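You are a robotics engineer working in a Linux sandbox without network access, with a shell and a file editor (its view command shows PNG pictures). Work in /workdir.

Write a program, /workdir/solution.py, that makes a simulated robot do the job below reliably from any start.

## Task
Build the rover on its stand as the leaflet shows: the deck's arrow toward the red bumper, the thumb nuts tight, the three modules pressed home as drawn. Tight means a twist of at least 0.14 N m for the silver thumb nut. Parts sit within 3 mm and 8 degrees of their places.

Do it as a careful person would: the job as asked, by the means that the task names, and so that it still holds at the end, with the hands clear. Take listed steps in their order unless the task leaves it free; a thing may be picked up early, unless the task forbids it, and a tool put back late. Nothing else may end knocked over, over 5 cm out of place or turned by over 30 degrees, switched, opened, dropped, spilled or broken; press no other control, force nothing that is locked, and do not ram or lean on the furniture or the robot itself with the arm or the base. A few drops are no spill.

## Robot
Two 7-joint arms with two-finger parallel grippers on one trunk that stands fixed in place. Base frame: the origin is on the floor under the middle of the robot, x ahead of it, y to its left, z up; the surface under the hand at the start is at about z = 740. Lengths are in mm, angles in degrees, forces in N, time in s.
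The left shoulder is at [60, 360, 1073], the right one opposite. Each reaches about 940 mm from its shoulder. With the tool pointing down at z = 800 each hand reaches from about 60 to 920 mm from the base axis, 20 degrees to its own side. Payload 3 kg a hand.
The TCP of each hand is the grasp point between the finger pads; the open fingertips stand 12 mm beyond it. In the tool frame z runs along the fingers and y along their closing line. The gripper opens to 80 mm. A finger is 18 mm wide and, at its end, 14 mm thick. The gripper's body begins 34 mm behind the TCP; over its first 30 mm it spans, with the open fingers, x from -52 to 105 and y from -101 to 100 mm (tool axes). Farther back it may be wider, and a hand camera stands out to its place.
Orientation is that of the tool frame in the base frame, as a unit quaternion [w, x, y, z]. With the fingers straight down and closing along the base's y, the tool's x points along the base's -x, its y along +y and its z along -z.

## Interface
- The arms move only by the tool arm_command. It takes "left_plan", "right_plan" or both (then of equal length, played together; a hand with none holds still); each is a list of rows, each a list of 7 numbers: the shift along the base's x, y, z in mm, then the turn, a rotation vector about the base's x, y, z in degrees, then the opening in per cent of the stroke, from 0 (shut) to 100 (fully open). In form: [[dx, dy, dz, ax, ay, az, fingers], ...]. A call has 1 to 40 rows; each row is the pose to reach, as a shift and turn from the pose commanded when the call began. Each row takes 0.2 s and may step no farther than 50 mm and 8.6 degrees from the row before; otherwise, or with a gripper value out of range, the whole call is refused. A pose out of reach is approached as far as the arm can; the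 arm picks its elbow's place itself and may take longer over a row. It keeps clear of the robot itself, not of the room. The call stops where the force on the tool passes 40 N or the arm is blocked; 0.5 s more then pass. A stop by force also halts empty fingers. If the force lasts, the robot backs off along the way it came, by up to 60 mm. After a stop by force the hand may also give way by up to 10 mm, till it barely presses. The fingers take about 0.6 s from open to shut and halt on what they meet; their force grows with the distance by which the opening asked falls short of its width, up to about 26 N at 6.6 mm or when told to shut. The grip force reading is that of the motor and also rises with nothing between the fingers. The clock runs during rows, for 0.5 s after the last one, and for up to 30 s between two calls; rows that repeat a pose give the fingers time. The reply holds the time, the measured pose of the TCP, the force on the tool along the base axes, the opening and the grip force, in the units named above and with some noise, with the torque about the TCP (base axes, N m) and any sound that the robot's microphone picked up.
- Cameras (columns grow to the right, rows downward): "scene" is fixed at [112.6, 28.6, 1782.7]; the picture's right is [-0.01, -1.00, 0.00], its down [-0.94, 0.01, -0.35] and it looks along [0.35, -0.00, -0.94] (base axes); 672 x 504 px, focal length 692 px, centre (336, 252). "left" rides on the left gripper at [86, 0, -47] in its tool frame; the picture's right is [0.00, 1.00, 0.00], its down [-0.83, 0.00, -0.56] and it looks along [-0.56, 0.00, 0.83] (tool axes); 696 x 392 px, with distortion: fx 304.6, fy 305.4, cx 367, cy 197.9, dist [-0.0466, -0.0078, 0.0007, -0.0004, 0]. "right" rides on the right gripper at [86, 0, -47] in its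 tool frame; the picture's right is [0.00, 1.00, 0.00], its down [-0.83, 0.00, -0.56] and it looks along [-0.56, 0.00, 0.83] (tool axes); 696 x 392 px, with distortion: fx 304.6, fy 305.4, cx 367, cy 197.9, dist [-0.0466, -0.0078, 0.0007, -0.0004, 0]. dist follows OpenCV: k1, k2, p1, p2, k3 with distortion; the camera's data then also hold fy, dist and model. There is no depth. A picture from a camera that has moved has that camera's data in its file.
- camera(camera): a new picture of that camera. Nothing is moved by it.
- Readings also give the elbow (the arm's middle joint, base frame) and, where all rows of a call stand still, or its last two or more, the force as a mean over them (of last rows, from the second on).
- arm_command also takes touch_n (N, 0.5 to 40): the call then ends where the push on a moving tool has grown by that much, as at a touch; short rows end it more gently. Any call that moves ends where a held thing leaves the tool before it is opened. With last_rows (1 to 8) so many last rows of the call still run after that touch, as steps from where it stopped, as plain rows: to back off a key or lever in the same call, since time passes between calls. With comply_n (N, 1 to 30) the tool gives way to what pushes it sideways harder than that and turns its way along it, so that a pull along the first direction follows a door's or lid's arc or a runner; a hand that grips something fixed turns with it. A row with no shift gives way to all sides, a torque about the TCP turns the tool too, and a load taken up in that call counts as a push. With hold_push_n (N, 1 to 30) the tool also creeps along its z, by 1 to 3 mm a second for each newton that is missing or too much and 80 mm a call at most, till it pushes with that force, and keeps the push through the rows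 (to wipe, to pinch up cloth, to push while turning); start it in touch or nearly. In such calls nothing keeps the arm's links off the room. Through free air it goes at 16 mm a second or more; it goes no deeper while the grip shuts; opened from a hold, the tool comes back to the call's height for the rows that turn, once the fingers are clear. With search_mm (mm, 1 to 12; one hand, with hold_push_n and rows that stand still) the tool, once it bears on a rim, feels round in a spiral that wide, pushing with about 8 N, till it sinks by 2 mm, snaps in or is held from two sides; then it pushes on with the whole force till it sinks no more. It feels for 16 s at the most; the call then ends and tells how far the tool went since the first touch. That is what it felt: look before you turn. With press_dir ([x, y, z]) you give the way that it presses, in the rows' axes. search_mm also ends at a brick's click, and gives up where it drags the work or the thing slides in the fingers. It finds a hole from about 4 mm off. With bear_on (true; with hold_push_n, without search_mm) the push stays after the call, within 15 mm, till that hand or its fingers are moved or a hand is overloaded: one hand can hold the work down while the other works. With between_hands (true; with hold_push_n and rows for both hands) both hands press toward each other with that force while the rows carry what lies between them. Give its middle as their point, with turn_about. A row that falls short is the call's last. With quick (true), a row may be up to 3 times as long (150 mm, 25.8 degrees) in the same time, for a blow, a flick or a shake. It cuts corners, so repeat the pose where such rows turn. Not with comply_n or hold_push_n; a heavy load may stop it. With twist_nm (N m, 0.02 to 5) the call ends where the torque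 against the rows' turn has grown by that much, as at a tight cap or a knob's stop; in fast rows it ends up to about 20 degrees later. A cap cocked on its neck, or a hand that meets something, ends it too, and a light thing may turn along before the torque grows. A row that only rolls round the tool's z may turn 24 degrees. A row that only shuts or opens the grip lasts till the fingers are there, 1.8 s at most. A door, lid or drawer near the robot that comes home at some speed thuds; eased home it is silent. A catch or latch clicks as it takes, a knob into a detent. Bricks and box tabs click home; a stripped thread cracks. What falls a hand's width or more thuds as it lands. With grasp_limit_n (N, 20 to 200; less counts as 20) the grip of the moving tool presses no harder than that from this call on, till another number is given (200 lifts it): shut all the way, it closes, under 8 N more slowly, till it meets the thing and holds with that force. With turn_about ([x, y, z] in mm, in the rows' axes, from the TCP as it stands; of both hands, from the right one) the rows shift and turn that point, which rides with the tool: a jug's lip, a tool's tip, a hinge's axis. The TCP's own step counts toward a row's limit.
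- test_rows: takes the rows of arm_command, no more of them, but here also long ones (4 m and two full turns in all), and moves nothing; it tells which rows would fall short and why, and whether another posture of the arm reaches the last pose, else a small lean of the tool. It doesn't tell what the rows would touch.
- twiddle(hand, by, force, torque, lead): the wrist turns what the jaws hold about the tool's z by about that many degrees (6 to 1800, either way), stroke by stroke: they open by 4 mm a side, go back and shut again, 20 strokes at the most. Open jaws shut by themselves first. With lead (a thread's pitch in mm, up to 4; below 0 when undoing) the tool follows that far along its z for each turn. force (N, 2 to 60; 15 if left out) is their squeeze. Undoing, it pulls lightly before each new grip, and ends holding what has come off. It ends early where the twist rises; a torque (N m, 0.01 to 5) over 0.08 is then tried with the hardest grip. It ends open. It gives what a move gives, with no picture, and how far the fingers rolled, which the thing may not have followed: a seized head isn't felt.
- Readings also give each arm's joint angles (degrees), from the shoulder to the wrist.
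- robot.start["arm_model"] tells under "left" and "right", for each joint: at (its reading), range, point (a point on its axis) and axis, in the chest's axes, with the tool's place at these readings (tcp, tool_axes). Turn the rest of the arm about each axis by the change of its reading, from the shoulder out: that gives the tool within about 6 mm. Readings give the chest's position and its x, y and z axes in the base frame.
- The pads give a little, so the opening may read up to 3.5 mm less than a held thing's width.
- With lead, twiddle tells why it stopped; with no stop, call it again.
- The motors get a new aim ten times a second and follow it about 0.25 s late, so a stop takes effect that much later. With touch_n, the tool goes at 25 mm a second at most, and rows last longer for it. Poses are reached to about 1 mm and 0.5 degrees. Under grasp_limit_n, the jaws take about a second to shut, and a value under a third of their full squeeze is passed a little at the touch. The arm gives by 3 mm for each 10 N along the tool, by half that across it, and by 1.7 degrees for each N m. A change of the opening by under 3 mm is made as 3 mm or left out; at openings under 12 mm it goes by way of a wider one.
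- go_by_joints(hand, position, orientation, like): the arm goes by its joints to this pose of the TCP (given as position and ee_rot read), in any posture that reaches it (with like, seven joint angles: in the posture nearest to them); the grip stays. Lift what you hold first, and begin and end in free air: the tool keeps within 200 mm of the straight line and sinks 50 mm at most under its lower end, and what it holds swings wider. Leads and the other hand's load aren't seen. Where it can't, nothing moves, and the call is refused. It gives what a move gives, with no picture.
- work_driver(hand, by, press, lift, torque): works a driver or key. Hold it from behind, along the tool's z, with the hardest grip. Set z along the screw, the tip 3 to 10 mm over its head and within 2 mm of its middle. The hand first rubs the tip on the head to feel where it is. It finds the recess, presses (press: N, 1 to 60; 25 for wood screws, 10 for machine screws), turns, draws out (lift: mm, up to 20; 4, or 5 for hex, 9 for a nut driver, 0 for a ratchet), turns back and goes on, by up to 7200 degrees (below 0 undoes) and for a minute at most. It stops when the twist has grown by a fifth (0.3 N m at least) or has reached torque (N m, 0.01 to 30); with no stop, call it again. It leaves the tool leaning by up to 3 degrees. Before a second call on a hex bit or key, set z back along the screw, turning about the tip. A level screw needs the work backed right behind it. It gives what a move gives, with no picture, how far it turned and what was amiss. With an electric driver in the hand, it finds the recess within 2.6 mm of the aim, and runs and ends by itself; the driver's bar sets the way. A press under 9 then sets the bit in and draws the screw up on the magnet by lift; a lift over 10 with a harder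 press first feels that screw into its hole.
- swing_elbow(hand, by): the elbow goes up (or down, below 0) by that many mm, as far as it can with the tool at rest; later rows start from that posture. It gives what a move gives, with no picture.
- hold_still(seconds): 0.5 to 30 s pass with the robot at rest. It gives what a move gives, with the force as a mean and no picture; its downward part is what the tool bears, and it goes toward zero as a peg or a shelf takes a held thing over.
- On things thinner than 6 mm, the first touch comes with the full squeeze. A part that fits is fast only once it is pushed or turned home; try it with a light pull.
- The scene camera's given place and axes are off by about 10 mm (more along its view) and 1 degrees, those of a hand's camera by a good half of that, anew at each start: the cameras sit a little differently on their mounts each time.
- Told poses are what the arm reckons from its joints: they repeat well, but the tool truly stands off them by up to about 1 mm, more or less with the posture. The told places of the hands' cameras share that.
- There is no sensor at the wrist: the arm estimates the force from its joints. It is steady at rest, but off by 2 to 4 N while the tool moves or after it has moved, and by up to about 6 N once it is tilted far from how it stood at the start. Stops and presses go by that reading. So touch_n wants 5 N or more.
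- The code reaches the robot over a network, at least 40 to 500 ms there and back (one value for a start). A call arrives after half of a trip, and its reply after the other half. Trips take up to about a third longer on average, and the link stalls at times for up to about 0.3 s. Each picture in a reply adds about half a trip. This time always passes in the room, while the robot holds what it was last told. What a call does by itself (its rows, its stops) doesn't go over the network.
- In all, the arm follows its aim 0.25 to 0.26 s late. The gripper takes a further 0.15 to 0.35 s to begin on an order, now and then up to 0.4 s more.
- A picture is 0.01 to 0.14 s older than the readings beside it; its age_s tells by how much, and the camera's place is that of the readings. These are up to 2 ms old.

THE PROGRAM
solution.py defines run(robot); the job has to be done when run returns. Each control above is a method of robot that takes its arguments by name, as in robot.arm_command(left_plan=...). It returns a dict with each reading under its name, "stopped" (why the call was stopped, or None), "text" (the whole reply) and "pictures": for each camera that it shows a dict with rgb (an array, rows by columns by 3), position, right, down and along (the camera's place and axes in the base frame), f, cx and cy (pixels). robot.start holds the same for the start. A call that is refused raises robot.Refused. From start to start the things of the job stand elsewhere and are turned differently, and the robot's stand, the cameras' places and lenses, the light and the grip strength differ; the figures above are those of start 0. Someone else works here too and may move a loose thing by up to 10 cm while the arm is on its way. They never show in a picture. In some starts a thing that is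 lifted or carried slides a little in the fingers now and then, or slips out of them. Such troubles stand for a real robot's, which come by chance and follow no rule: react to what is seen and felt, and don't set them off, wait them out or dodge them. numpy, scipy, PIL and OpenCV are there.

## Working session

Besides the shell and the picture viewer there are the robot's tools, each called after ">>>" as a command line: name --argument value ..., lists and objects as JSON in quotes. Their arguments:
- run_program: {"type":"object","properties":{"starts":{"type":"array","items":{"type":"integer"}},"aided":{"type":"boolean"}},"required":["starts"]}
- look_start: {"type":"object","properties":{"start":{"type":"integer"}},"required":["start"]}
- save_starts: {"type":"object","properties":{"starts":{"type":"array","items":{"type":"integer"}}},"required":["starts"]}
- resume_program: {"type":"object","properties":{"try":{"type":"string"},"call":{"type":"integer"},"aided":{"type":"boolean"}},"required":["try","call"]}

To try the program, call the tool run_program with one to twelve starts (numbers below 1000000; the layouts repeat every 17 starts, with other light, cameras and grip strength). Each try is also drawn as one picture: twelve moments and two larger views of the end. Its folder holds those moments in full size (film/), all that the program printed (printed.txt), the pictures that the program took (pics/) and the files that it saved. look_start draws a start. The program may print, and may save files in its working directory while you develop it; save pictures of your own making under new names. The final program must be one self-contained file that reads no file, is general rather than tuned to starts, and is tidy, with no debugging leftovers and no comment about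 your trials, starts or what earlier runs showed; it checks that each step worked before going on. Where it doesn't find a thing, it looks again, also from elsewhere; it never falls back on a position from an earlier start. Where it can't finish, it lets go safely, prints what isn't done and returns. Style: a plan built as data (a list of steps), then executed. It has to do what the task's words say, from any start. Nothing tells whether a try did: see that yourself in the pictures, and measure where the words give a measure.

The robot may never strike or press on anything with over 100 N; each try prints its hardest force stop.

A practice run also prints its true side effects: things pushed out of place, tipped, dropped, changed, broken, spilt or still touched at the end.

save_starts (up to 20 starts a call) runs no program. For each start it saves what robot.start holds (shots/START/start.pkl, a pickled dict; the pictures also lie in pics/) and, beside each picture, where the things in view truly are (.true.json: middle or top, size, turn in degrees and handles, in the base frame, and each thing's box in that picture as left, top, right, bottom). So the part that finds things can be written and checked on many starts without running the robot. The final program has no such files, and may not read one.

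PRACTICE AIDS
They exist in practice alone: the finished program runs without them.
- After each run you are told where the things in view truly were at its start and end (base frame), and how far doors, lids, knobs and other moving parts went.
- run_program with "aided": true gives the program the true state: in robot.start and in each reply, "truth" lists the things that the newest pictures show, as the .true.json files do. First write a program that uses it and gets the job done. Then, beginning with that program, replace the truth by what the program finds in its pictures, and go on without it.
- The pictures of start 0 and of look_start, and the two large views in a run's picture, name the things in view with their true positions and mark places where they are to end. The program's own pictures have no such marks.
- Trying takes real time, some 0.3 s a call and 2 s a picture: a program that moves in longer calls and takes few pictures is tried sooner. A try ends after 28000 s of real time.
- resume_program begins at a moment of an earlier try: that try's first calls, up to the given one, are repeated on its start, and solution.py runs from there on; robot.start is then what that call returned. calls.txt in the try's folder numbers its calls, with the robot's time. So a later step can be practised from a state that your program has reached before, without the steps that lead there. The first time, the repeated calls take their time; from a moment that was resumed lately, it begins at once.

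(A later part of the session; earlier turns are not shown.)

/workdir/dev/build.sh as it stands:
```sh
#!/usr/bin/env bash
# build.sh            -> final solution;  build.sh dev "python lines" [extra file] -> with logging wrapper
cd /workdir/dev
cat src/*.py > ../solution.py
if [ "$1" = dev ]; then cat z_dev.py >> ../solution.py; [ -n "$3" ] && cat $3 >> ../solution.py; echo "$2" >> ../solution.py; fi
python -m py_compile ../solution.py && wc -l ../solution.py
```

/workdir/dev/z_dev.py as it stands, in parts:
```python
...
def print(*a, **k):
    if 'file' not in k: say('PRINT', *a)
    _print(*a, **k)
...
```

```bash
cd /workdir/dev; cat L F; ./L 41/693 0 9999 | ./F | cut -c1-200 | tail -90
```

```text
#!/usr/bin/env bash
awk -v a=$2 -v b=$3 '{n=substr($1,2)+0} n>=a&&n<=b' /workdir/runs/*${1%/*}_start${1#*/}/log.txt | sed -E 's/ M \[[^]]*\]//; s/, /,/g; s/ [0-9.]+s$//' | cut -c1-150
#!/usr/bin/env bash
grep -v " fit " | sed 's/ M \[.*\] op/ op/; s/ q\[.*//; s/  */ /g' | cut -c1-${1:-100}
#177 . arm r 1 [493.0,-201.4,814.2] F [-1.0,-1.0,1.5] op 39.2 30.5
#178 . arm r 1 [493.5,-202.0,815.2] F [-0.9,-1.0,1.0] op 39.2 30.1
#179 . arm r 1 [492.8,-201.4,814.6] F [-0.5,-1.3,1.3] op 39.2 30.6
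#179 settle True 5 -0.2 -0.4 0.2 0.1 -0.1 0.2
#180 . arm r 2 [493.0,-201.2,811.9] F [-1.0,-2.1,5.6] op 39.2 30.6
#181 . arm r 2 [494.0,-201.3,810.2] F [-1.7,-2.1,8.0] op 39.2 30.3
#182 . arm r 2 [494.7,-201.3,807.3] F [-0.8,-2.1,8.3] op 39.2 30.2
#183 . arm r 2 [494.7,-201.3,807.1] F [-1.1,-2.0,10.0] op 39.2 30.8
#184 . arm r 2 [495.2,-201.3,806.9] F [-0.5,-2.3,11.8] op 39.2 30.3
#184 sink wheel drive above 0.5 (83.7,-23.2,53.4 t0) F [-0.5 -2.3 11.8]
#185 . arm r 3 [495.3,-201.4,807.0] F [-1.5,-1.5,3.0] op 39.2 30.1
#186 . arm r 2 [495.3,-201.3,807.1] F [-1.8,-1.4,2.9] op 54.4 0.1
#187 . arm r 6 [525.6,-201.8,846.9] F [-1.0,-0.4,-0.1] op 54.4 0.1
#189 look
#189 seat 0.3 -0.1 -0.1 -0.0 0.0 -0.1
#189 confirm wheel drive None
#190 . arm r 2 [525.5,-201.8,846.7] F [-1.1,-0.5,0.2] op 79.9 0.1
#191 . arm r 2 [525.8,-201.9,858.8] F [0.4,0.1,-0.1] op 79.9 0.0
#192 . go_ r 0 [460.1,-193.9,885.4] F [-0.1,0.1,-0.5] op 79.9 0.0
#194 look
#195 . go_ r 0 [487.9,-193.6,885.6] F [-0.1,0.1,-0.7] op 79.9 0.0
#197 look
#198 . go_ r 0 [478.3,-216.6,885.2] F [1.7,0.4,-0.1] op 79.9 0.1
#200 look
#200 seat -0.4 -0.3 -0.2 -0.0 0.0 -0.4
#200 confirm wheel drive 0.72/0.18 -0.3 -1.4 1.3 -3.2 -0.2 0.8
#200 confirm wheel drive 0.76/0.19 -0.6 -1.9 1.8 -3.7 0.1 0.3
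#200 identify [ 84. -34. 52.7] wheel drive 1.15/0.67 (83.9,-31.2,56.5 t15)
#200 confirm wheel drive 0.73/0.21 0.1 -0.5 -0.6 -0.0 0.0 0.6
#200 refind -0.1 -5.2 3.8 -14.8 -1.8 0.1
#200 PRINT check the drives: the front right wheel drive doesn't sit in its place
#202 . go_ r 0 [415.8,-93.4,963.1] F [0.6,-0.8,-0.1] op 79.9 0.1
#204 look
#205 . go_ r 0 [427.9,-149.2,963.2] F [0.3,1.6,-1.2] op 79.9 0.1
#207 look
#208 . go_ r 0 [470.6,-111.1,963.3] F [-1.7,-0.9,-0.3] op 79.9 0.1
#210 look
#211 . go_ r 0 [520.9,-70.3,950.4] F [-1.4,-0.8,-0.6] op 79.9 0.1
#213 look
#214 . go_ r 0 [503.6,-85.5,950.5] F [1.2,0.3,0.1] op 79.9 0.2
#216 look
#217 . arm r 6 [500.7,-174.0,950.7] F [0.8,1.9,-0.4] op 79.9 0.1
#219 look
#220 . go_ r 0 [521.7,-163.9,951.0] F [-0.7,-1.0,-1.7] op 79.9 0.2
#222 look
#222 seat -0.1 1.0 -0.2 -0.0 0.0 -0.4
#222 confirm wheel drive 0.92/0.79 0.4 -0.3 0.0 0.1 -0.9 -0.4
#222 seat -0.1 -0.1 -0.2 -0.0 0.0 -0.4
#222 confirm wheel drive 1.04/0.84 0.1 -0.6 -0.3 0.3 0.2 0.1
#222 seat -0.5 1.0 -0.2 -0.0 0.0 -0.4
#222 confirm wheel drive 0.89/0.82 0.3 0.3 -0.2 0.2 -0.5 -0.0
#222 TAKE wheel drive (83.9,-31.2,56.5 t15) right c1.3 w10 op24/24 15/0 -> (84.0,-26.0,52.7 t0)
#223 . go_ r 0 [484.4,-205.6,891.5] F [-0.3,0.5,0.7] op 79.9 0.2
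#225 look
#226 . arm r 2 [484.5,-205.6,891.5] F [-0.3,0.4,0.8] op 24.4 0.0
#227 . go_ r 0 [469.7,-198.7,878.7] F [1.6,-0.5,2.2] op 24.4 0.1
#229 look
#229 confirm wheel drive 1.06/0.73 -0.1 -0.0 0.5 0.6 -1.7 0.5
#229 refind -0.1 -0.0 0.5 0.6 -1.7 0.5
#230 . arm r 6 [461.2,-198.0,850.3] F [-0.1,-0.4,1.4] op 24.4 0.0
#230 settle True 1 -0.3 -0.3 0.0 -0.1 -0.0 -0.1
#231 . arm r 5 [456.5,-199.7,831.6] F [0.3,0.7,2.2] op 24.4 0.0
#231 settle True 1 0.1 -0.1 0.6 -0.1 -0.0 -0.1
#232 . arm r 2 [456.5,-199.4,830.7] F [0.1,0.6,2.3] op 9.6 31.0
#233 . arm r 4 [456.3,-199.6,838.6] F [-0.4,0.8,0.3] op 9.6 31.1
#234 . arm r 2 [456.1,-199.5,853.8] F [-1.1,0.5,-0.9] op 9.6 30.9
#235 . arm r 2 [456.8,-200.3,874.6] F [-1.6,-0.7,-1.4] op 9.6 30.7
#236 . go_ r 0 [454.4,-201.8,874.8] F [-1.3,0.8,-0.8] op 9.6 30.5
#237 . arm r 4 [454.9,-201.6,838.4] F [-0.8,0.5,1.0] op 9.6 30.4
#239 look
#239 held -0.3 0.3 0.5 0.0 -3.4 -0.1
#239 seat 0.0 -0.4 0.0 0.0 0.0 -0.1
#240 . arm r 3 [453.7,-200.4,829.2] F [-0.4,-0.2,0.9] op 9.6 31.2
#241 . arm r 1 [454.5,-199.3,829.1] F [-0.9,-0.4,0.6] op 9.6 31.4
#242 . arm r 1 [453.6,-200.2,828.9] F [-0.3,-0.2,0.5] op 9.6 31.1
#243 . arm r 1 [454.6,-200.1,828.7] F [-0.7,-0.2,-0.2] op 9.6 31.0
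#244 . arm r 1 [454.4,-200.2,829.6] F [-0.6,-0.4,-0.5] op 9.6 30.9
#244 settle True 5 0.2 0.2 0.5 -0.2 0.0 0.1
#245 . arm r 2 [454.5,-200.1,826.7] F [-0.3,-0.7,0.8] op 9.6 30.7
#246 . arm r 2 [454.5,-200.2,823.4] F [-0.4,-1.1,1.0] op 9.6 30.6
#247 . arm r 2 [454.4,-200.2,821.0] F [-0.5,-0.9,1.0] op 9.6 31.3
#247 sink wheel drive above -0.1 (84.2,-26.2,52.8 t0) F [-0.5 -0.9 1. ]
#248 . arm r 2 [454.4,-200.2,821.0] F [-0.4,-1.0,1.0] op 9.6 30.5
#249 . arm r 2 [454.4,-200.2,821.0] F [-0.4,-0.9,1.6] op 23.7 0.1
#250 . arm r 6 [454.0,-197.7,870.9] F [-0.4,0.0,-0.5] op 23.7 0.0
#252 look
#252 seat 0.0 0.0 -0.0 -0.0 0.0 -0.0
#252 confirm wheel drive 0.82/0.94 0.4 -0.2 0.3 -0.2 -0.4 0.2
#254 . go_ r 0 [399.6,-399.9,1199.9] F [1.0,-0.3,-0.7] op 23.7 0.0
#254 END sim 958 real 871 cpu 50 mem 348
```

```bash
cd /workdir/dev; bash build.sh; python lint.py; md5sum ../solution.py; rm -rf src_042; cp -r src src_042; df -h /workdir | tail -1
```

```text
2502 ../solution.py

61fad1ebd11f31cd95b661899388c04f  ../solution.py
/dev/vda        252G  9.0G   73G  12% /
```

>>> run_program --starts '[850,852,853,854,856,857,858,860,861,862,864,866]'

```text
start 850: the program ran to its end; ended at 1915 s after 1112 calls; force stops 0; side effects: none; picture: runs/042_start850/film.png
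truly, at the start (base frame, mm): wheel drive middle [543.0, 297.0, 768.0], turned -74.0 degrees; wheel drive middle [450.0, 284.0, 768.0], turned -122.0 degrees; wheel drive middle [660.0, 140.0, 763.0], turned -35.0 degrees; wheel drive middle [426.0, 184.0, 768.0], turned 38.0 degrees; rover battery middle [467.0, 25.0, 757.0], turned -18.0 degrees; deck spacer middle [371.0, -132.0, 760.0], turned -82.0 degrees; deck spacer middle [627.0, -137.0, 760.0], turned -90.0 degrees; deck spacer middle [478.0, -243.0, 760.0], turned -12.0 degrees; deck spacer middle [693.0, -418.0, 752.0], turned 34.0 degrees; rover deck middle [578.0, -323.0, 781.0], turned -90.0 degrees; silver thumb nut middle [352.0, 109.0, 750.0], turned 91.0 degrees; silver thumb nut middle [405.0, -285.0, 754.0], turned -3.0 degrees; silver thumb nut middle [427.0, -137.0, 754.0], turned -80.0 degrees; silver thumb nut middle [500.0, -105.0, 754.0], turned 88.0 degrees; motor driver middle [494.0, -294.0, 757.0], turned 31.0 degrees; rover controller middle [483.0, -177.0, 754.0], turned -7.0 degrees
truly, at the end (base frame, mm): wheel drive middle [591.0, -152.0, 793.0], turned 90.0 degrees; wheel drive middle [523.0, -152.0, 793.0], turned -90.0 degrees; wheel drive middle [524.0, 16.0, 793.0], turned -90.0 degrees; wheel drive middle [592.0, 16.0, 793.0], turned 90.0 degrees; rover battery middle [558.0, -68.0, 792.0], turned 90.0 degrees; deck spacer middle [594.0, -107.0, 794.0], turned -59.0 degrees; deck spacer middle [521.0, -108.0, 794.0], turned -28.0 degrees; deck spacer middle [521.0, -28.0, 794.0], turned -169.0 degrees; rover deck middle [558.0, -68.0, 827.0], turned -90.0 degrees; silver thumb nut middle [522.0, -108.0, 815.0], turned 177.0 degrees; silver thumb nut middle [522.0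, -28.0, 815.0], turned 92.0 degrees; silver thumb nut middle [594.0, -28.0, 815.0], turned -124.0 degrees; silver thumb nut middle [594.0, -108.0, 815.0], turned 54.0 degrees; motor driver middle [557.0, 10.0, 821.0], turned -90.0 degrees; rover controller middle [559.0, -148.0, 817.0], turned -90.0 degrees; range sensor middle [558.0, -70.0, 856.0], turned -90.0 degrees
The rover is built.

start 852: the program ran to its end; ended at 1915 s after 1203 calls; force stops 0; side effects: none; picture: runs/042_start852/film.png
truly, at the start (base frame, mm): wheel drive middle [288.0, 222.0, 768.0], turned 58.0 degrees; wheel drive middle [422.0, 310.0, 768.0], turned -11.0 degrees; wheel drive middle [352.0, 413.0, 767.0], turned 21.0 degrees; wheel drive middle [547.0, 230.0, 763.0], turned -90.0 degrees; rover battery middle [294.0, 56.0, 757.0], turned 133.0 degrees; deck spacer middle [271.0, -66.0, 760.0], turned -24.0 degrees; deck spacer middle [377.0, -111.0, 760.0], turned 9.0 degrees; deck spacer middle [581.0, -32.0, 752.0], turned -119.0 degrees; deck spacer middle [384.0, -13.0, 760.0], turned -157.0 degrees; rover deck middle [478.0, -223.0, 781.0], turned -90.0 degrees; silver thumb nut middle [535.0, 22.0, 754.0], turned -54.0 degrees; silver thumb nut middle [251.0, 137.0, 750.0], turned 97.0 degrees; silver thumb nut middle [256.0, -141.0, 750.0], turned 95.0 degrees; silver thumb nut middle [300.0, -231.0, 754.0], turned -26.0 degrees; motor driver middle [411.0, -369.0, 750.0], turned 116.0 degrees; rover controller middle [365.0, -218.0, 755.0], turned -144.0 degrees
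truly, at the end (base frame, mm): wheel drive middle [423.0, -52.0, 793.0], turned -90.0 degrees; wheel drive middle [424.0, 116.0, 793.0], turned -90.0 degrees; wheel drive middle [492.0, 116.0, 793.0], turned 90.0 degrees; wheel drive middle [491.0, -52.0, 793.0], turned 90.0 degrees; deck spacer middle [421.0, -8.0, 794.0], turned -11.0 degrees; deck spacer middle [422.0, 72.0, 794.0], turned -116.0 degrees; rover deck middle [458.0, 32.0, 827.0], turned -91.0 degrees; silver thumb nut middle [494.0, 72.0, 815.0], turned -82.0 degrees; silver thumb nut middle [422.0, -8.0, 815.0], turned -64.0 degrees; silver thumb nut middle [422.0, 72.0, 815.0], turned 146.0 degrees; silver thumb nut middle [494.0, -8.0, 815.0], turned -157.0 degrees; motor driver middle [459.0, 109.0, 821.0], turned -91.0 degrees; rover controller middle [457.0, -49.0, 817.0], turned -90.0 degrees; range sensor middle [458.0, 30.0, 856.0], turned -90.0 degrees
place the battery: the battery didn't come up
place the motor driver: the right hand didn't get all the way (stopped in row 4 (right hand): the held thing left the tool; the commanded pose is now the measured one)
The rover is built.

start 853: the program ran to its end; ended at 2051 s after 1258 calls; force stops 0; side effects: none; picture: runs/042_start853/film.png
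truly, at the start (base frame, mm): wheel drive middle [555.0, 222.0, 781.0], turned -91.0 degrees; wheel drive middle [536.0, 398.0, 768.0], turned -26.0 degrees; wheel drive middle [616.0, 205.0, 773.0], turned 145.0 degrees; wheel drive middle [650.0, 357.0, 768.0], turned -161.0 degrees; rover battery middle [749.0, 265.0, 757.0], turned 57.0 degrees; deck spacer middle [468.0, 168.0, 760.0], turned -83.0 degrees; deck spacer middle [531.0, -244.0, 760.0], turned 66.0 degrees; deck spacer middle [546.0, -298.0, 760.0], turned 132.0 degrees; deck spacer middle [756.0, -20.0, 746.0], turned -84.0 degrees; rover deck middle [678.0, -223.0, 781.0], turned -90.0 degrees; silver thumb nut middle [594.0, 5.0, 754.0], turned -16.0 degrees; silver thumb nut middle [555.0, -2.0, 754.0], turned -9.0 degrees; silver thumb nut middle [451.0, -309.0, 750.0], turned -88.0 degrees; silver thumb nut middle [465.0, 92.0, 754.0], turned 42.0 degrees; motor driver middle [740.0, -85.0, 758.0], turned 109.0 degrees; rover controller middle [536.0, -413.0, 746.0], turned 118.0 degrees
truly, at the end (base frame, mm): wheel drive middle [692.0, 116.0, 793.0], turned 90.0 degrees; wheel drive middle [624.0, 115.0, 793.0], turned -89.0 degrees; wheel drive middle [624.0, -53.0, 793.0], turned -90.0 degrees; wheel drive middle [692.0, -52.0, 793.0], turned 90.0 degrees; rover battery middle [658.0, 32.0, 793.0], turned -90.0 degrees; deck spacer middle [694.0, 72.0, 794.0], turned -98.0 degrees; deck spacer middle [693.0, -8.0, 794.0], turned 178.0 degrees; deck spacer middle [622.0, 72.0, 794.0], turned -89.0 degrees; deck spacer middle [622.0, -8.0, 794.0], turned 115.0 degrees; rover deck middle [658.0, 31.0, 827.0], turned -90.0 degrees; silver thumb nut middle [694.0, 72.0, 815.0],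 turned 168.0 degrees; silver thumb nut middle [622.0, 72.0, 815.0], turned -36.0 degrees; silver thumb nut middle [622.0, -8.0, 815.0], turned -147.0 degrees; silver thumb nut middle [694.0, -8.0, 815.0], turned -129.0 degrees; motor driver middle [657.0, 109.0, 821.0], turned -89.0 degrees; rover controller middle [659.0, -49.0, 817.0], turned -90.0 degrees
place the range sensor: the range sensor lies otherwise than it seemed
The rover is built.

start 854: the program ran to its end; ended at 2069 s after 1215 calls; force stops 0; side effects: none; picture: runs/042_start854/film.png
truly, at the start (base frame, mm): wheel drive middle [365.0, 252.0, 768.0], turned -5.0 degrees; wheel drive middle [339.0, 338.0, 768.0], turned 81.0 degrees; wheel drive middle [617.0, 409.0, 763.0], turned -69.0 degrees; wheel drive middle [535.0, 313.0, 771.0], turned 76.0 degrees; rover battery middle [409.0, 128.0, 757.0], turned -46.0 degrees; deck spacer middle [359.0, -20.0, 760.0], turned 176.0 degrees; deck spacer middle [426.0, -169.0, 760.0], turned 53.0 degrees; deck spacer middle [605.0, -27.0, 746.0], turned 93.0 degrees; deck spacer middle [389.0, -186.0, 760.0], turned -161.0 degrees; rover deck middle [528.0, -173.0, 781.0], turned -90.0 degrees; silver thumb nut middle [307.0, 106.0, 750.0], turned -90.0 degrees; silver thumb nut middle [302.0, -19.0, 750.0], turned -90.0 degrees; silver thumb nut middle [306.0, -103.0, 749.0], turned -92.0 degrees; silver thumb nut middle [342.0, -233.0, 754.0], turned -131.0 degrees; motor driver middle [408.0, -237.0, 757.0], turned -60.0 degrees; rover controller middle [388.0, -373.0, 746.0], turned 176.0 degrees
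truly, at the end (base frame, mm): wheel drive middle [473.0, 166.0, 793.0], turned -90.0 degrees; wheel drive middle [473.0, -2.0, 793.0], turned -89.0 degrees; wheel drive middle [541.0, -2.0, 793.0], turned 90.0 degrees; wheel drive middle [541.0, 166.0, 793.0], turned 90.0 degrees; deck spacer middle [471.0, 42.0, 794.0], turned 148.0 degrees; deck spacer middle [472.0, 122.0, 794.0], turned 11.0 degrees; rover deck middle [508.0, 82.0, 827.0], turned -90.0 degrees; silver thumb nut middle [471.0, 122.0, 815.0], turned 164.0 degrees; silver thumb nut middle [471.0, 42.0, 815.0], turned -45.0 degrees; silver thumb nut middle [543.0, 42.0, 815.0], turned -119.0 degrees; silver thumb nut middle [543.0, 122.0, 815.0], turned -39.0 degrees; motor driver middle [508.0, 160.0, 821.0], turned -90.0 degrees; rover controller middle [508.0, 2.0, 817.0], turned -90.0 degrees; range sensor middle [508.0, 81.0, 856.0], turned -90.0 degrees
place the front right wheel drive: the wheel drive sits badly in the fingers
The rover is built.

start 856: the program ran to its end; ended at 2132 s after 1131 calls; force stops 0; side effects: none; picture: runs/042_start856/film.png
truly, at the start (base frame, mm): wheel drive middle [630.0, 253.0, 768.0], turned -165.0 degrees; wheel drive middle [563.0, 158.0, 781.0], turned -43.0 degrees; wheel drive middle [681.0, 173.0, 760.0], turned -90.0 degrees; wheel drive middle [432.0, 336.0, 768.0], turned 102.0 degrees; rover battery middle [421.0, 64.0, 757.0], turned 137.0 degrees; deck spacer middle [364.0, 285.0, 760.0], turned 81.0 degrees; deck spacer middle [473.0, -150.0, 760.0], turned 11.0 degrees; deck spacer middle [666.0, -142.0, 752.0], turned 21.0 degrees; deck spacer middle [512.0, -249.0, 760.0], turned 163.0 degrees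; rover deck middle [578.0, -273.0, 781.0], turned -90.0 degrees; silver thumb nut middle [355.0, 143.0, 749.0], turned 116.0 degrees; silver thumb nut middle [377.0, -399.0, 754.0], turned -107.0 degrees; silver thumb nut middle [651.0, -15.0, 748.0], turned -87.0 degrees; silver thumb nut middle [374.0, -87.0, 754.0], turned 52.0 degrees; motor driver middle [463.0, -240.0, 762.0], turned -90.0 degrees; rover controller middle [653.0, -79.0, 746.0], turned 175.0 degrees
truly, at the end (base frame, mm): wheel drive middle [524.0, 67.0, 793.0], turned -90.0 degrees; wheel drive middle [592.0, 67.0, 793.0], turned 90.0 degrees; wheel drive middle [592.0, -101.0, 793.0], turned 90.0 degrees; wheel drive middle [524.0, -102.0, 793.0], turned -90.0 degrees; deck spacer middle [522.0, -57.0, 794.0], turned 174.0 degrees; deck spacer middle [521.0, 23.0, 794.0], turned -126.0 degrees; rover deck middle [558.0, -18.0, 827.0], turned -90.0 degrees; silver thumb nut middle [594.0, -57.0, 815.0], turned 32.0 degrees; silver thumb nut middle [522.0, -57.0, 815.0], turned 83.0 degrees; silver thumb nut middle [522.0, 23.0, 815.0], turned 152.0 degrees; silver thumb nut middle [594.0, 23.0, 815.0], turned 61.0 degrees; motor driver middle [558.0, 60.0, 821.0], turned -90.0 degrees; rover controller middle [559.0, -98.0, 817.0], turned -89.0 degrees; range sensor middle [558.0, -19.0, 856.0], turned -91.0 degrees
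The rover is built.

start 857: the program ran to its end; ended at 1681 s after 1116 calls; force stops 0; side effects: none; picture: runs/042_start857/film.png
truly, at the start (base frame, mm): wheel drive middle [555.0, 222.0, 781.0], turned -90.0 degrees; wheel drive middle [679.0, 395.0, 768.0], turned -109.0 degrees; wheel drive middle [756.0, 198.0, 763.0], turned -88.0 degrees; wheel drive middle [484.0, 349.0, 768.0], turned 90.0 degrees; rover battery middle [484.0, 154.0, 757.0], turned 96.0 degrees; deck spacer middle [488.0, -124.0, 760.0], turned 168.0 degrees; deck spacer middle [762.0, -34.0, 752.0], turned 128.0 degrees; deck spacer middle [601.0, -145.0, 760.0], turned -83.0 degrees; deck spacer middle [728.0, -57.0, 760.0], turned 93.0 degrees; rover deck middle [678.0, -223.0, 781.0], turned -90.0 degrees; silver thumb nut middle [476.0, -70.0, 754.0], turned -63.0 degrees; silver thumb nut middle [481.0, 9.0, 754.0], turned -170.0 degrees; silver thumb nut middle [715.0, 7.0, 754.0], turned -66.0 degrees; silver thumb nut middle [473.0, -270.0, 754.0], turned 151.0 degrees; motor driver middle [574.0, -90.0, 758.0], turned -160.0 degrees; rover controller middle [596.0, -250.0, 754.0], turned -179.0 degrees
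truly, at the end (base frame, mm): wheel drive middle [692.0, 117.0, 793.0], turned 90.0 degrees; wheel drive middle [691.0, -51.0, 793.0], turned 90.0 degrees; wheel drive middle [624.0, -52.0, 793.0], turned -90.0 degrees; wheel drive middle [624.0, 117.0, 793.0], turned -90.0 degrees; rover battery middle [658.0, 32.0, 793.0], turned 90.0 degrees; deck spacer middle [622.0, 73.0, 794.0], turned -109.0 degrees; rover deck middle [658.0, 32.0, 827.0], turned -90.0 degrees; silver thumb nut middle [622.0, 73.0, 815.0], turned -111.0 degrees; silver thumb nut middle [694.0, 72.0, 815.0], turned -168.0 degrees; silver thumb nut middle [694.0, -8.0, 815.0], turned -91.0 degrees; silver thumb nut middle [622.0, -7.0, 815.0], turned -72.0 degrees; motor driver middle [659.0, 110.0, 820.0], turned -91.0 degrees; rover controller middle [658.0, -48.0, 817.0], turned -91.0 degrees; range sensor middle [658.0, 31.0, 856.0], turned -90.0 degrees
The rover is built.

start 858: the program ran to its end; ended at 2012 s after 1292 calls; force stops 0; side effects: none; picture: runs/042_start858/film.png
truly, at the start (base frame, mm): wheel drive middle [357.0, 211.0, 768.0], turned -12.0 degrees; wheel drive middle [367.0, 274.0, 768.0], turned -90.0 degrees; wheel drive middle [475.0, 160.0, 773.0], turned 115.0 degrees; wheel drive middle [587.0, 215.0, 768.0], turned 174.0 degrees; rover battery middle [334.0, 58.0, 757.0], turned -33.0 degrees; deck spacer middle [335.0, -268.0, 760.0], turned -162.0 degrees; deck spacer middle [585.0, -154.0, 760.0], turned -8.0 degrees; deck spacer middle [448.0, -319.0, 760.0], turned -92.0 degrees; deck spacer middle [443.0, -185.0, 760.0], turned 148.0 degrees; rover deck middle [528.0, -273.0, 781.0], turned -90.0 degrees; silver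 thumb nut middle [351.0, -150.0, 754.0], turned -3.0 degrees; silver thumb nut middle [375.0, -13.0, 754.0], turned 26.0 degrees; silver thumb nut middle [321.0, -321.0, 754.0], turned 53.0 degrees; silver thumb nut middle [322.0, -213.0, 754.0], turned -122.0 degrees; motor driver middle [377.0, -311.0, 757.0], turned -172.0 degrees; rover controller middle [602.0, -94.0, 752.0], turned 107.0 degrees
truly, at the end (base frame, mm): wheel drive middle [474.0, 67.0, 793.0], turned -90.0 degrees; wheel drive middle [541.0, -101.0, 793.0], turned 90.0 degrees; wheel drive middle [474.0, -101.0, 793.0], turned -90.0 degrees; wheel drive middle [541.0, 67.0, 793.0], turned 90.0 degrees; deck spacer middle [544.0, 22.0, 794.0], turned -126.0 degrees; deck spacer middle [544.0, -57.0, 794.0], turned -162.0 degrees; rover deck middle [508.0, -18.0, 827.0], turned -90.0 degrees; silver thumb nut middle [544.0, -57.0, 815.0], turned -78.0 degrees; silver thumb nut middle [544.0, 23.0, 815.0], turned 16.0 degrees; silver thumb nut middle [472.0, -57.0, 815.0], turned -45.0 degrees; silver thumb nut middle [472.0, 23.0, 815.0], turned -115.0 degrees; motor driver middle [509.0, 60.0, 820.0], turned -91.0 degrees; rover controller middle [508.0, -98.0, 818.0], turned -90.0 degrees; range sensor middle [508.0, -19.0, 856.0], turned -90.0 degrees
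place the front right wheel drive: the left hand didn't get all the way (stopped (left hand): the held thing left the tool; the commanded pose is now the measured one)
place the range sensor: the range sensor doesn't sit in its place
The rover is built.

start 860: the program ran to its end; ended at 2290 s after 1452 calls; force stops 0; side effects: none; picture: runs/042_start860/film.png
truly, at the start (base frame, mm): wheel drive middle [379.0, 148.0, 768.0], turned 77.0 degrees; wheel drive middle [687.0, 156.0, 765.0], turned -62.0 degrees; wheel drive middle [558.0, 133.0, 768.0], turned -110.0 degrees; wheel drive middle [646.0, 323.0, 763.0], turned -74.0 degrees; rover battery middle [446.0, 12.0, 757.0], turned -78.0 degrees; deck spacer middle [373.0, 42.0, 760.0], turned -154.0 degrees; deck spacer middle [634.0, -114.0, 760.0], turned 69.0 degrees; deck spacer middle [501.0, -202.0, 760.0], turned -169.0 degrees; deck spacer middle [736.0, -297.0, 752.0], turned 60.0 degrees; rover deck middle [578.0, -273.0, 781.0], turned -90.0 degrees; silver thumb nut middle [351.0, -21.0, 750.0], turned 69.0 degrees; silver thumb nut middle [405.0, -301.0, 754.0], turned 150.0 degrees; silver thumb nut middle [355.0, -143.0, 748.0], turned -67.0 degrees; silver thumb nut middle [418.0, -86.0, 754.0], turned 146.0 degrees; motor driver middle [495.0, -452.0, 750.0], turned -18.0 degrees; rover controller middle [507.0, -270.0, 754.0], turned 168.0 degrees
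truly, at the end (base frame, mm): wheel drive middle [591.0, -102.0, 793.0], turned 91.0 degrees; wheel drive middle [523.0, -102.0, 793.0], turned -90.0 degrees; wheel drive middle [592.0, 66.0, 793.0], turned 90.0 degrees; wheel drive middle [524.0, 66.0, 793.0], turned -90.0 degrees; deck spacer middle [521.0, 22.0, 794.0], turned -59.0 degrees; deck spacer middle [521.0, -58.0, 794.0], turned 111.0 degrees; rover deck middle [557.0, -18.0, 827.0], turned -90.0 degrees; silver thumb nut middle [522.0, -58.0, 815.0], turned -109.0 degrees; silver thumb nut middle [521.0, 22.0, 815.0], turned 7.0 degrees; silver thumb nut middle [594.0, -58.0, 815.0], turned -152.0 degrees; silver thumb nut middle [593.0, 22.0, 815.0], turned 179.0 degrees; motor driver middle [558.0, 60.0, 820.0], turned -90.0 degrees; rover controller middle [557.0, -98.0, 817.0], turned -90.0 degrees; range sensor middle [557.0, -20.0, 856.0], turned -90.0 degrees
place the front right wheel drive: the wheel drive isn't where it was
place the front right wheel drive: the wheel drive isn't where it was
place the front right wheel drive: the wheel drive isn't where it was
place the front right wheel drive: the wheel drive isn't where it was
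place the front right wheel drive: the wheel drive isn't where it was
place the front right wheel drive: the wheel drive isn't where it was
place the front right wheel drive: the wheel drive isn't where it was
place the front right wheel drive: the wheel drive isn't where it was
place the front right wheel drive: the jaws missed the wheel drive
place the rear right spacer: the right hand didn't get all the way (stopped in row 5 (right hand): the held thing left the tool; the commanded pose is now the measured one)
place the controller: the controller isn't where it was
The rover is built.

start 861: the program ran to its end; ended at 1640 s after 1162 calls; force stops 1, the hardest at 40 N; side effects: none; picture: runs/042_start861/film.png
truly, at the start (base frame, mm): wheel drive middle [358.0, 218.0, 768.0], turned -163.0 degrees; wheel drive middle [589.0, 241.0, 765.0], turned 111.0 degrees; wheel drive middle [492.0, 279.0, 768.0], turned 32.0 degrees; wheel drive middle [546.0, 374.0, 768.0], turned -134.0 degrees; rover battery middle [400.0, 139.0, 757.0], turned 125.0 degrees; deck spacer middle [305.0, -50.0, 752.0], turned -60.0 degrees; deck spacer middle [592.0, -28.0, 760.0], turned -99.0 degrees; deck spacer middle [480.0, -368.0, 752.0], turned 103.0 degrees; deck spacer middle [385.0, -304.0, 760.0], turned -165.0 degrees; rover deck middle [528.0, -223.0, 781.0], turned -90.0 degrees; silver thumb nut middle [348.0, -201.0, 754.0], turned 148.0 degrees; silver thumb nut middle [317.0, 8.0, 754.0], turned 30.0 degrees; silver thumb nut middle [316.0, 85.0, 754.0], turned 29.0 degrees; silver thumb nut middle [349.0, -277.0, 754.0], turned 130.0 degrees; motor driver middle [617.0, -223.0, 750.0], turned -65.0 degrees; rover controller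 middle [395.0, -394.0, 746.0], turned 36.0 degrees
truly, at the end (base frame, mm): wheel drive middle [541.0, -53.0, 793.0], turned 90.0 degrees; wheel drive middle [542.0, 115.0, 793.0], turned 90.0 degrees; wheel drive middle [474.0, 115.0, 793.0], turned -90.0 degrees; wheel drive middle [474.0, -53.0, 793.0], turned -90.0 degrees; rover battery middle [507.0, 32.0, 793.0], turned -90.0 degrees; deck spacer middle [543.0, -8.0, 794.0], turned 40.0 degrees; deck spacer middle [543.0, 71.0, 794.0], turned 166.0 degrees; deck spacer middle [471.0, -9.0, 794.0], turned -113.0 degrees; deck spacer middle [471.0, 72.0, 794.0], turned 94.0 degrees; rover deck middle [507.0, 31.0, 827.0], turned -90.0 degrees; silver thumb nut middle [471.0, 72.0, 815.0], turned -59.0 degrees; silver thumb nut middle [543.0, 72.0, 815.0], turned -33.0 degrees; silver thumb nut middle [543.0, -8.0, 815.0], turned 102.0 degrees; silver thumb nut middle [471.0, -8.0, 815.0], turned -95.0 degrees; motor driver middle [507.0, 109.0, 821.0], turned -90.0 degrees; rover controller middle [508.0, -49.0, 817.0], turned -90.0 degrees
place the motor driver: the right hand didn't get all the way (stopped (right hand): the held thing left the tool; the commanded pose is now the measured one)
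place the motor driver: the jaws missed the motor driver
place the motor driver: the jaws missed the motor driver
The rover is built.

start 862: the program ran to its end; ended at 1883 s after 1224 calls; force stops 0; side effects: none; picture: runs/042_start862/film.png
truly, at the start (base frame, mm): wheel drive middle [419.0, 30.0, 768.0], turned 109.0 degrees; wheel drive middle [538.0, 214.0, 780.0], turned -104.0 degrees; wheel drive middle [587.0, 87.0, 774.0], turned -76.0 degrees; wheel drive middle [630.0, 229.0, 768.0], turned 176.0 degrees; rover battery middle [650.0, 129.0, 756.0], turned -166.0 degrees; deck spacer middle [658.0, -99.0, 746.0], turned -93.0 degrees; deck spacer middle [641.0, -169.0, 760.0], turned 170.0 degrees; deck spacer middle [655.0, -371.0, 746.0], turned -92.0 degrees; deck spacer middle [677.0, -130.0, 752.0], turned -87.0 degrees; rover deck middle [578.0, -323.0, 781.0], turned -90.0 degrees; silver thumb nut middle [376.0, -157.0, 754.0], turned 129.0 degrees; silver thumb nut middle [352.0, 127.0, 750.0], turned 97.0 degrees; silver thumb nut middle [364.0, -336.0, 754.0], turned 12.0 degrees; silver thumb nut middle [366.0, -374.0, 754.0], turned 177.0 degrees; motor driver middle [463.0, -476.0, 750.0], turned -13.0 degrees; rover controller middle [487.0, -224.0, 754.0], turned -108.0 degrees
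truly, at the end (base frame, mm): wheel drive middle [591.0, 16.0, 793.0], turned 90.0 degrees; wheel drive middle [592.0, -152.0, 793.0], turned 91.0 degrees; wheel drive middle [524.0, -152.0, 793.0], turned -90.0 degrees; wheel drive middle [524.0, 16.0, 793.0], turned -90.0 degrees; rover battery middle [558.0, -68.0, 792.0], turned 90.0 degrees; deck spacer middle [522.0, -28.0, 794.0], turned -174.0 degrees; deck spacer middle [594.0, -28.0, 794.0], turned -130.0 degrees; deck spacer middle [522.0, -108.0, 794.0], turned 9.0 degrees; deck spacer middle [594.0, -108.0, 794.0], turned -127.0 degrees; rover deck middle [558.0, -68.0, 827.0], turned -90.0 degrees; silver thumb nut middle [594.0, -28.0, 815.0], turned -131.0 degrees; silver thumb nut middle [522.0, -108.0, 815.0], turned -111.0 degrees; silver thumb nut middle [594.0, -108.0, 815.0], turned 149.0 degrees; silver thumb nut middle [522.0, -28.0, 815.0], turned 88.0 degrees; motor driver middle [558.0, 10.0, 820.0], turned -90.0 degrees; rover controller middle [558.0, -148.0, 817.0], turned -90.0 degrees
place the motor driver: the jaws missed the motor driver
The rover is built.

start 864: the program ran to its end; ended at 1672 s after 1159 calls; force stops 0; side effects: none; picture: runs/042_start864/film.png
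truly, at the start (base frame, mm): wheel drive middle [402.0, 200.0, 772.0], turned -10.0 degrees; wheel drive middle [287.0, 41.0, 768.0], turned 133.0 degrees; wheel drive middle [531.0, 225.0, 765.0], turned 75.0 degrees; wheel drive middle [421.0, 350.0, 768.0], turned 101.0 degrees; rover battery middle [280.0, 217.0, 757.0], turned -178.0 degrees; deck spacer middle [324.0, -105.0, 760.0], turned -57.0 degrees; deck spacer middle [582.0, -236.0, 752.0], turned -5.0 degrees; deck spacer middle [563.0, -47.0, 752.0], turned -53.0 degrees; deck spacer middle [463.0, -391.0, 752.0], turned -116.0 degrees; rover deck middle [478.0, -223.0, 781.0], turned -90.0 degrees; silver thumb nut middle [292.0, -165.0, 754.0], turned 108.0 degrees; silver thumb nut middle [539.0, 24.0, 754.0], turned 75.0 degrees; silver thumb nut middle [399.0, 8.0, 754.0], turned -174.0 degrees; silver thumb nut middle [278.0, -277.0, 754.0], turned 126.0 degrees; motor driver middle [351.0, -161.0, 757.0], turned 74.0 degrees; rover controller middle [364.0, -253.0, 758.0], turned -90.0 degrees
truly, at the end (base frame, mm): wheel drive middle [424.0, 116.0, 793.0], turned -90.0 degrees; wheel drive middle [491.0, 116.0, 793.0], turned 90.0 degrees; wheel drive middle [491.0, -52.0, 793.0], turned 90.0 degrees; wheel drive middle [423.0, -52.0, 793.0], turned -91.0 degrees; deck spacer middle [422.0, -8.0, 794.0], turned -6.0 degrees; rover deck middle [458.0, 31.0, 827.0], turned -90.0 degrees; silver thumb nut middle [493.0, -8.0, 815.0], turned -165.0 degrees; silver thumb nut middle [421.0, 72.0, 815.0], turned 109.0 degrees; silver thumb nut middle [493.0, 72.0, 815.0], turned 24.0 degrees; silver thumb nut middle [421.0, -8.0, 815.0], turned -161.0 degrees; motor driver middle [458.0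, 110.0, 820.0], turned -90.0 degrees; rover controller middle [459.0, -49.0, 817.0], turned -89.0 degrees; range sensor middle [458.0, 30.0, 856.0], turned -90.0 degrees
The rover is built.

start 866: the program ran to its end; ended at 2758 s after 1486 calls; force stops 1, the hardest at 40 N; side effects: none; picture: runs/042_start866/film.png
truly, at the start (base frame, mm): wheel drive middle [538.0, 196.0, 773.0], turned -24.0 degrees; wheel drive middle [421.0, 325.0, 768.0], turned -116.0 degrees; wheel drive middle [571.0, 351.0, 768.0], turned 61.0 degrees; wheel drive middle [650.0, 195.0, 765.0], turned 139.0 degrees; rover battery middle [452.0, 84.0, 757.0], turned -178.0 degrees; deck spacer middle [376.0, 210.0, 760.0], turned 8.0 degrees; deck spacer middle [472.0, -202.0, 760.0], turned -179.0 degrees; deck spacer middle [636.0, -71.0, 760.0], turned -62.0 degrees; deck spacer middle [452.0, -398.0, 760.0], turned 89.0 degrees; rover deck middle [578.0, -273.0, 781.0], turned -90.0 degrees; silver thumb nut middle [495.0, -33.0, 754.0], turned 146.0 degrees; silver thumb nut middle [372.0, 34.0, 754.0], turned 69.0 degrees; silver thumb nut middle [377.0, -151.0, 754.0], turned 57.0 degrees; silver thumb nut middle [357.0, -369.0, 750.0], turned 154.0 degrees; motor driver middle [537.0, -430.0, 750.0], turned 114.0 degrees; rover controller middle [649.0, -234.0, 746.0], turned 0.0 degrees
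truly, at the end (base frame, mm): wheel drive middle [524.0, 66.0, 793.0], turned -90.0 degrees; wheel drive middle [524.0, -102.0, 793.0], turned -90.0 degrees; wheel drive middle [592.0, -102.0, 793.0], turned 90.0 degrees; wheel drive middle [592.0, 66.0, 793.0], turned 90.0 degrees; rover battery middle [558.0, -18.0, 793.0], turned -90.0 degrees; deck spacer middle [594.0, -58.0, 794.0], turned 90.0 degrees; deck spacer middle [594.0, 22.0, 794.0], turned -167.0 degrees; deck spacer middle [522.0, -58.0, 794.0], turned -110.0 degrees; deck spacer middle [522.0, 22.0, 794.0], turned 90.0 degrees; rover deck middle [558.0, -18.0, 827.0], turned -90.0 degrees; silver thumb nut middle [594.0, 22.0, 815.0], turned -79.0 degrees; silver thumb nut middle [594.0, -58.0, 815.0], turned -34.0 degrees; silver thumb nut middle [522.0, 22.0, 815.0], turned -115.0 degrees; silver thumb nut middle [522.0, -58.0, 815.0], turned 121.0 degrees; motor driver middle [558.0, 60.0, 821.0], turned -90.0 degrees; rover controller middle [558.0, -98.0, 817.0], turned -90.0 degrees
place the rear left spacer: the left hand didn't get all the way (stopped (left hand): the held thing left the tool; the commanded pose is now the measured one)
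place the front left spacer: the right hand didn't get all the way (stopped in row 5 (right hand): the held thing left the tool; the commanded pose is now the measured one)
place the front right spacer: the jaws missed the spacer
place the front right spacer: the jaws missed the spacer
The rover is built.
```

```bash
cd /workdir/dev
ls ../runs/042_start850/film; python - <<'EOF'
import cv2,glob
print(cv2.imread('/workdir/runs/042_start850/film.png').shape)
for f in sorted(glob.glob('/workdir/runs/042_start850/film/*'))[-3:]: print(f,cv2.imread(f).shape)
EOF
```

```text
00_0s.png
01_47s.png
02_96s.png
03_191s.png
04_296s.png
05_452s.png
06_691s.png
07_851s.png
08_1050s.png
09_1293s.png
10_1611s.png
11_1915s.png
(1000, 1280, 3)
/workdir/runs/042_start850/film/09_1293s.png (400, 640, 3)
/workdir/runs/042_start850/film/10_1611s.png (400, 640, 3)
/workdir/runs/042_start850/film/11_1915s.png (400, 640, 3)
```

View /workdir/runs/042_start866/film.png

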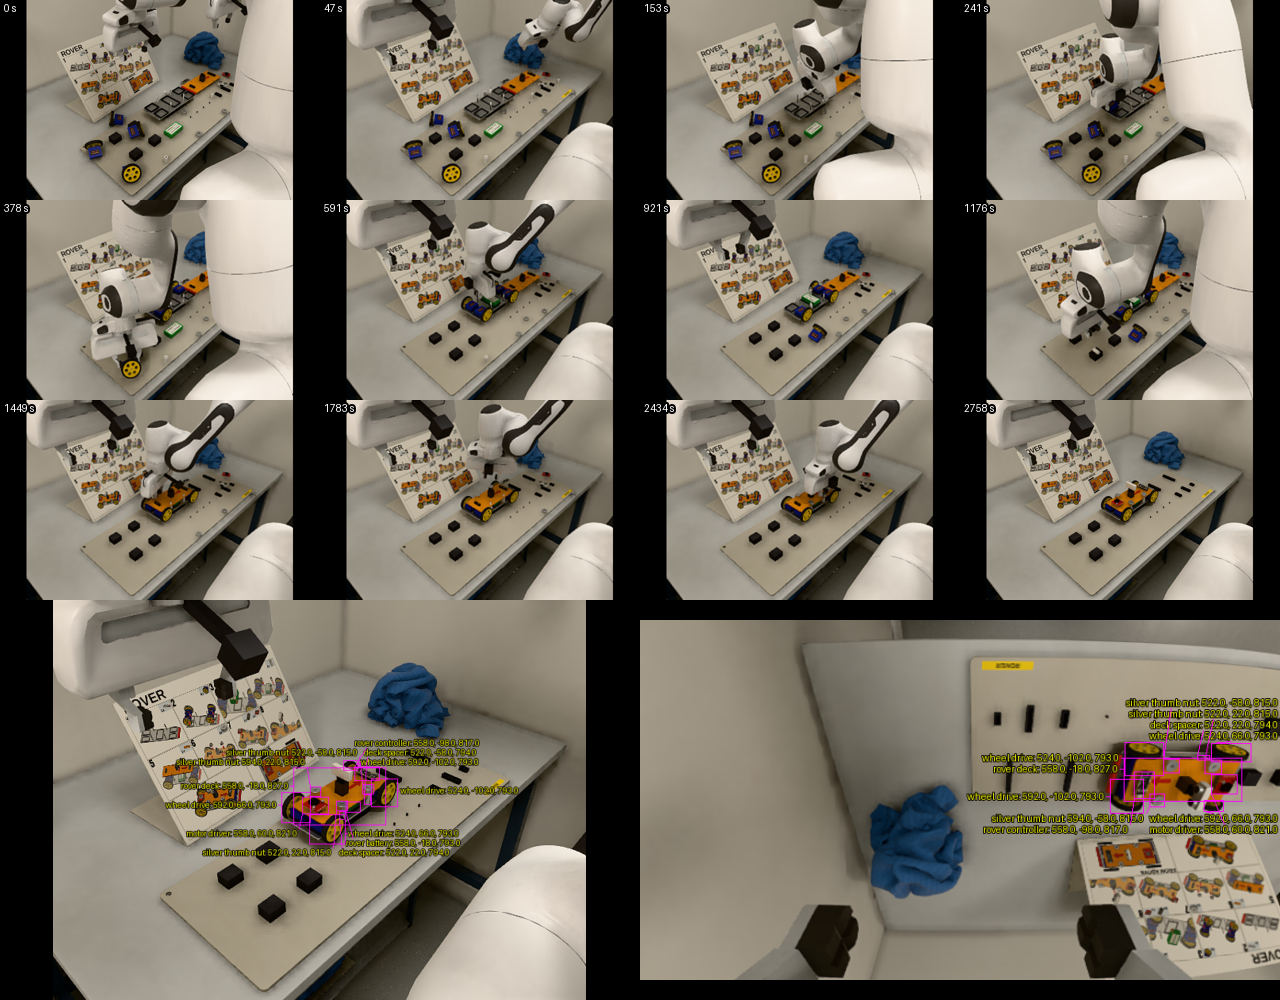

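```bash
cd /workdir/dev; cat > ends.py <<'EOF'
import sys,glob,os,cv2,numpy as np
ims=[]
for r in sys.argv[1:]:
    d=glob.glob(f'/workdir/runs/*{r.split("/")[0]}_start{r.split("/")[1]}')[0]
    fs=sorted(glob.glob(d+'/pics/*.png'),key=lambda f:int(os.path.basename(f).split('_')[0]))[-4:]
    row=[]
    for f in fs:
        i=cv2.imread(f)[20:320,170:570].copy(); i=np.uint8(255*(i/255)**0.75); cv2.putText(i,r,(4,16),0,0.55,(0,0,255),2); row.append(i)
    ims.append(np.hstack(row))
cv2.imwrite('/workdir/v/ends.jpg',np.vstack(ims),[1,90])
EOF
python ends.py 42/853 42/861 42/862 42/866
```

```text
(no output)
```

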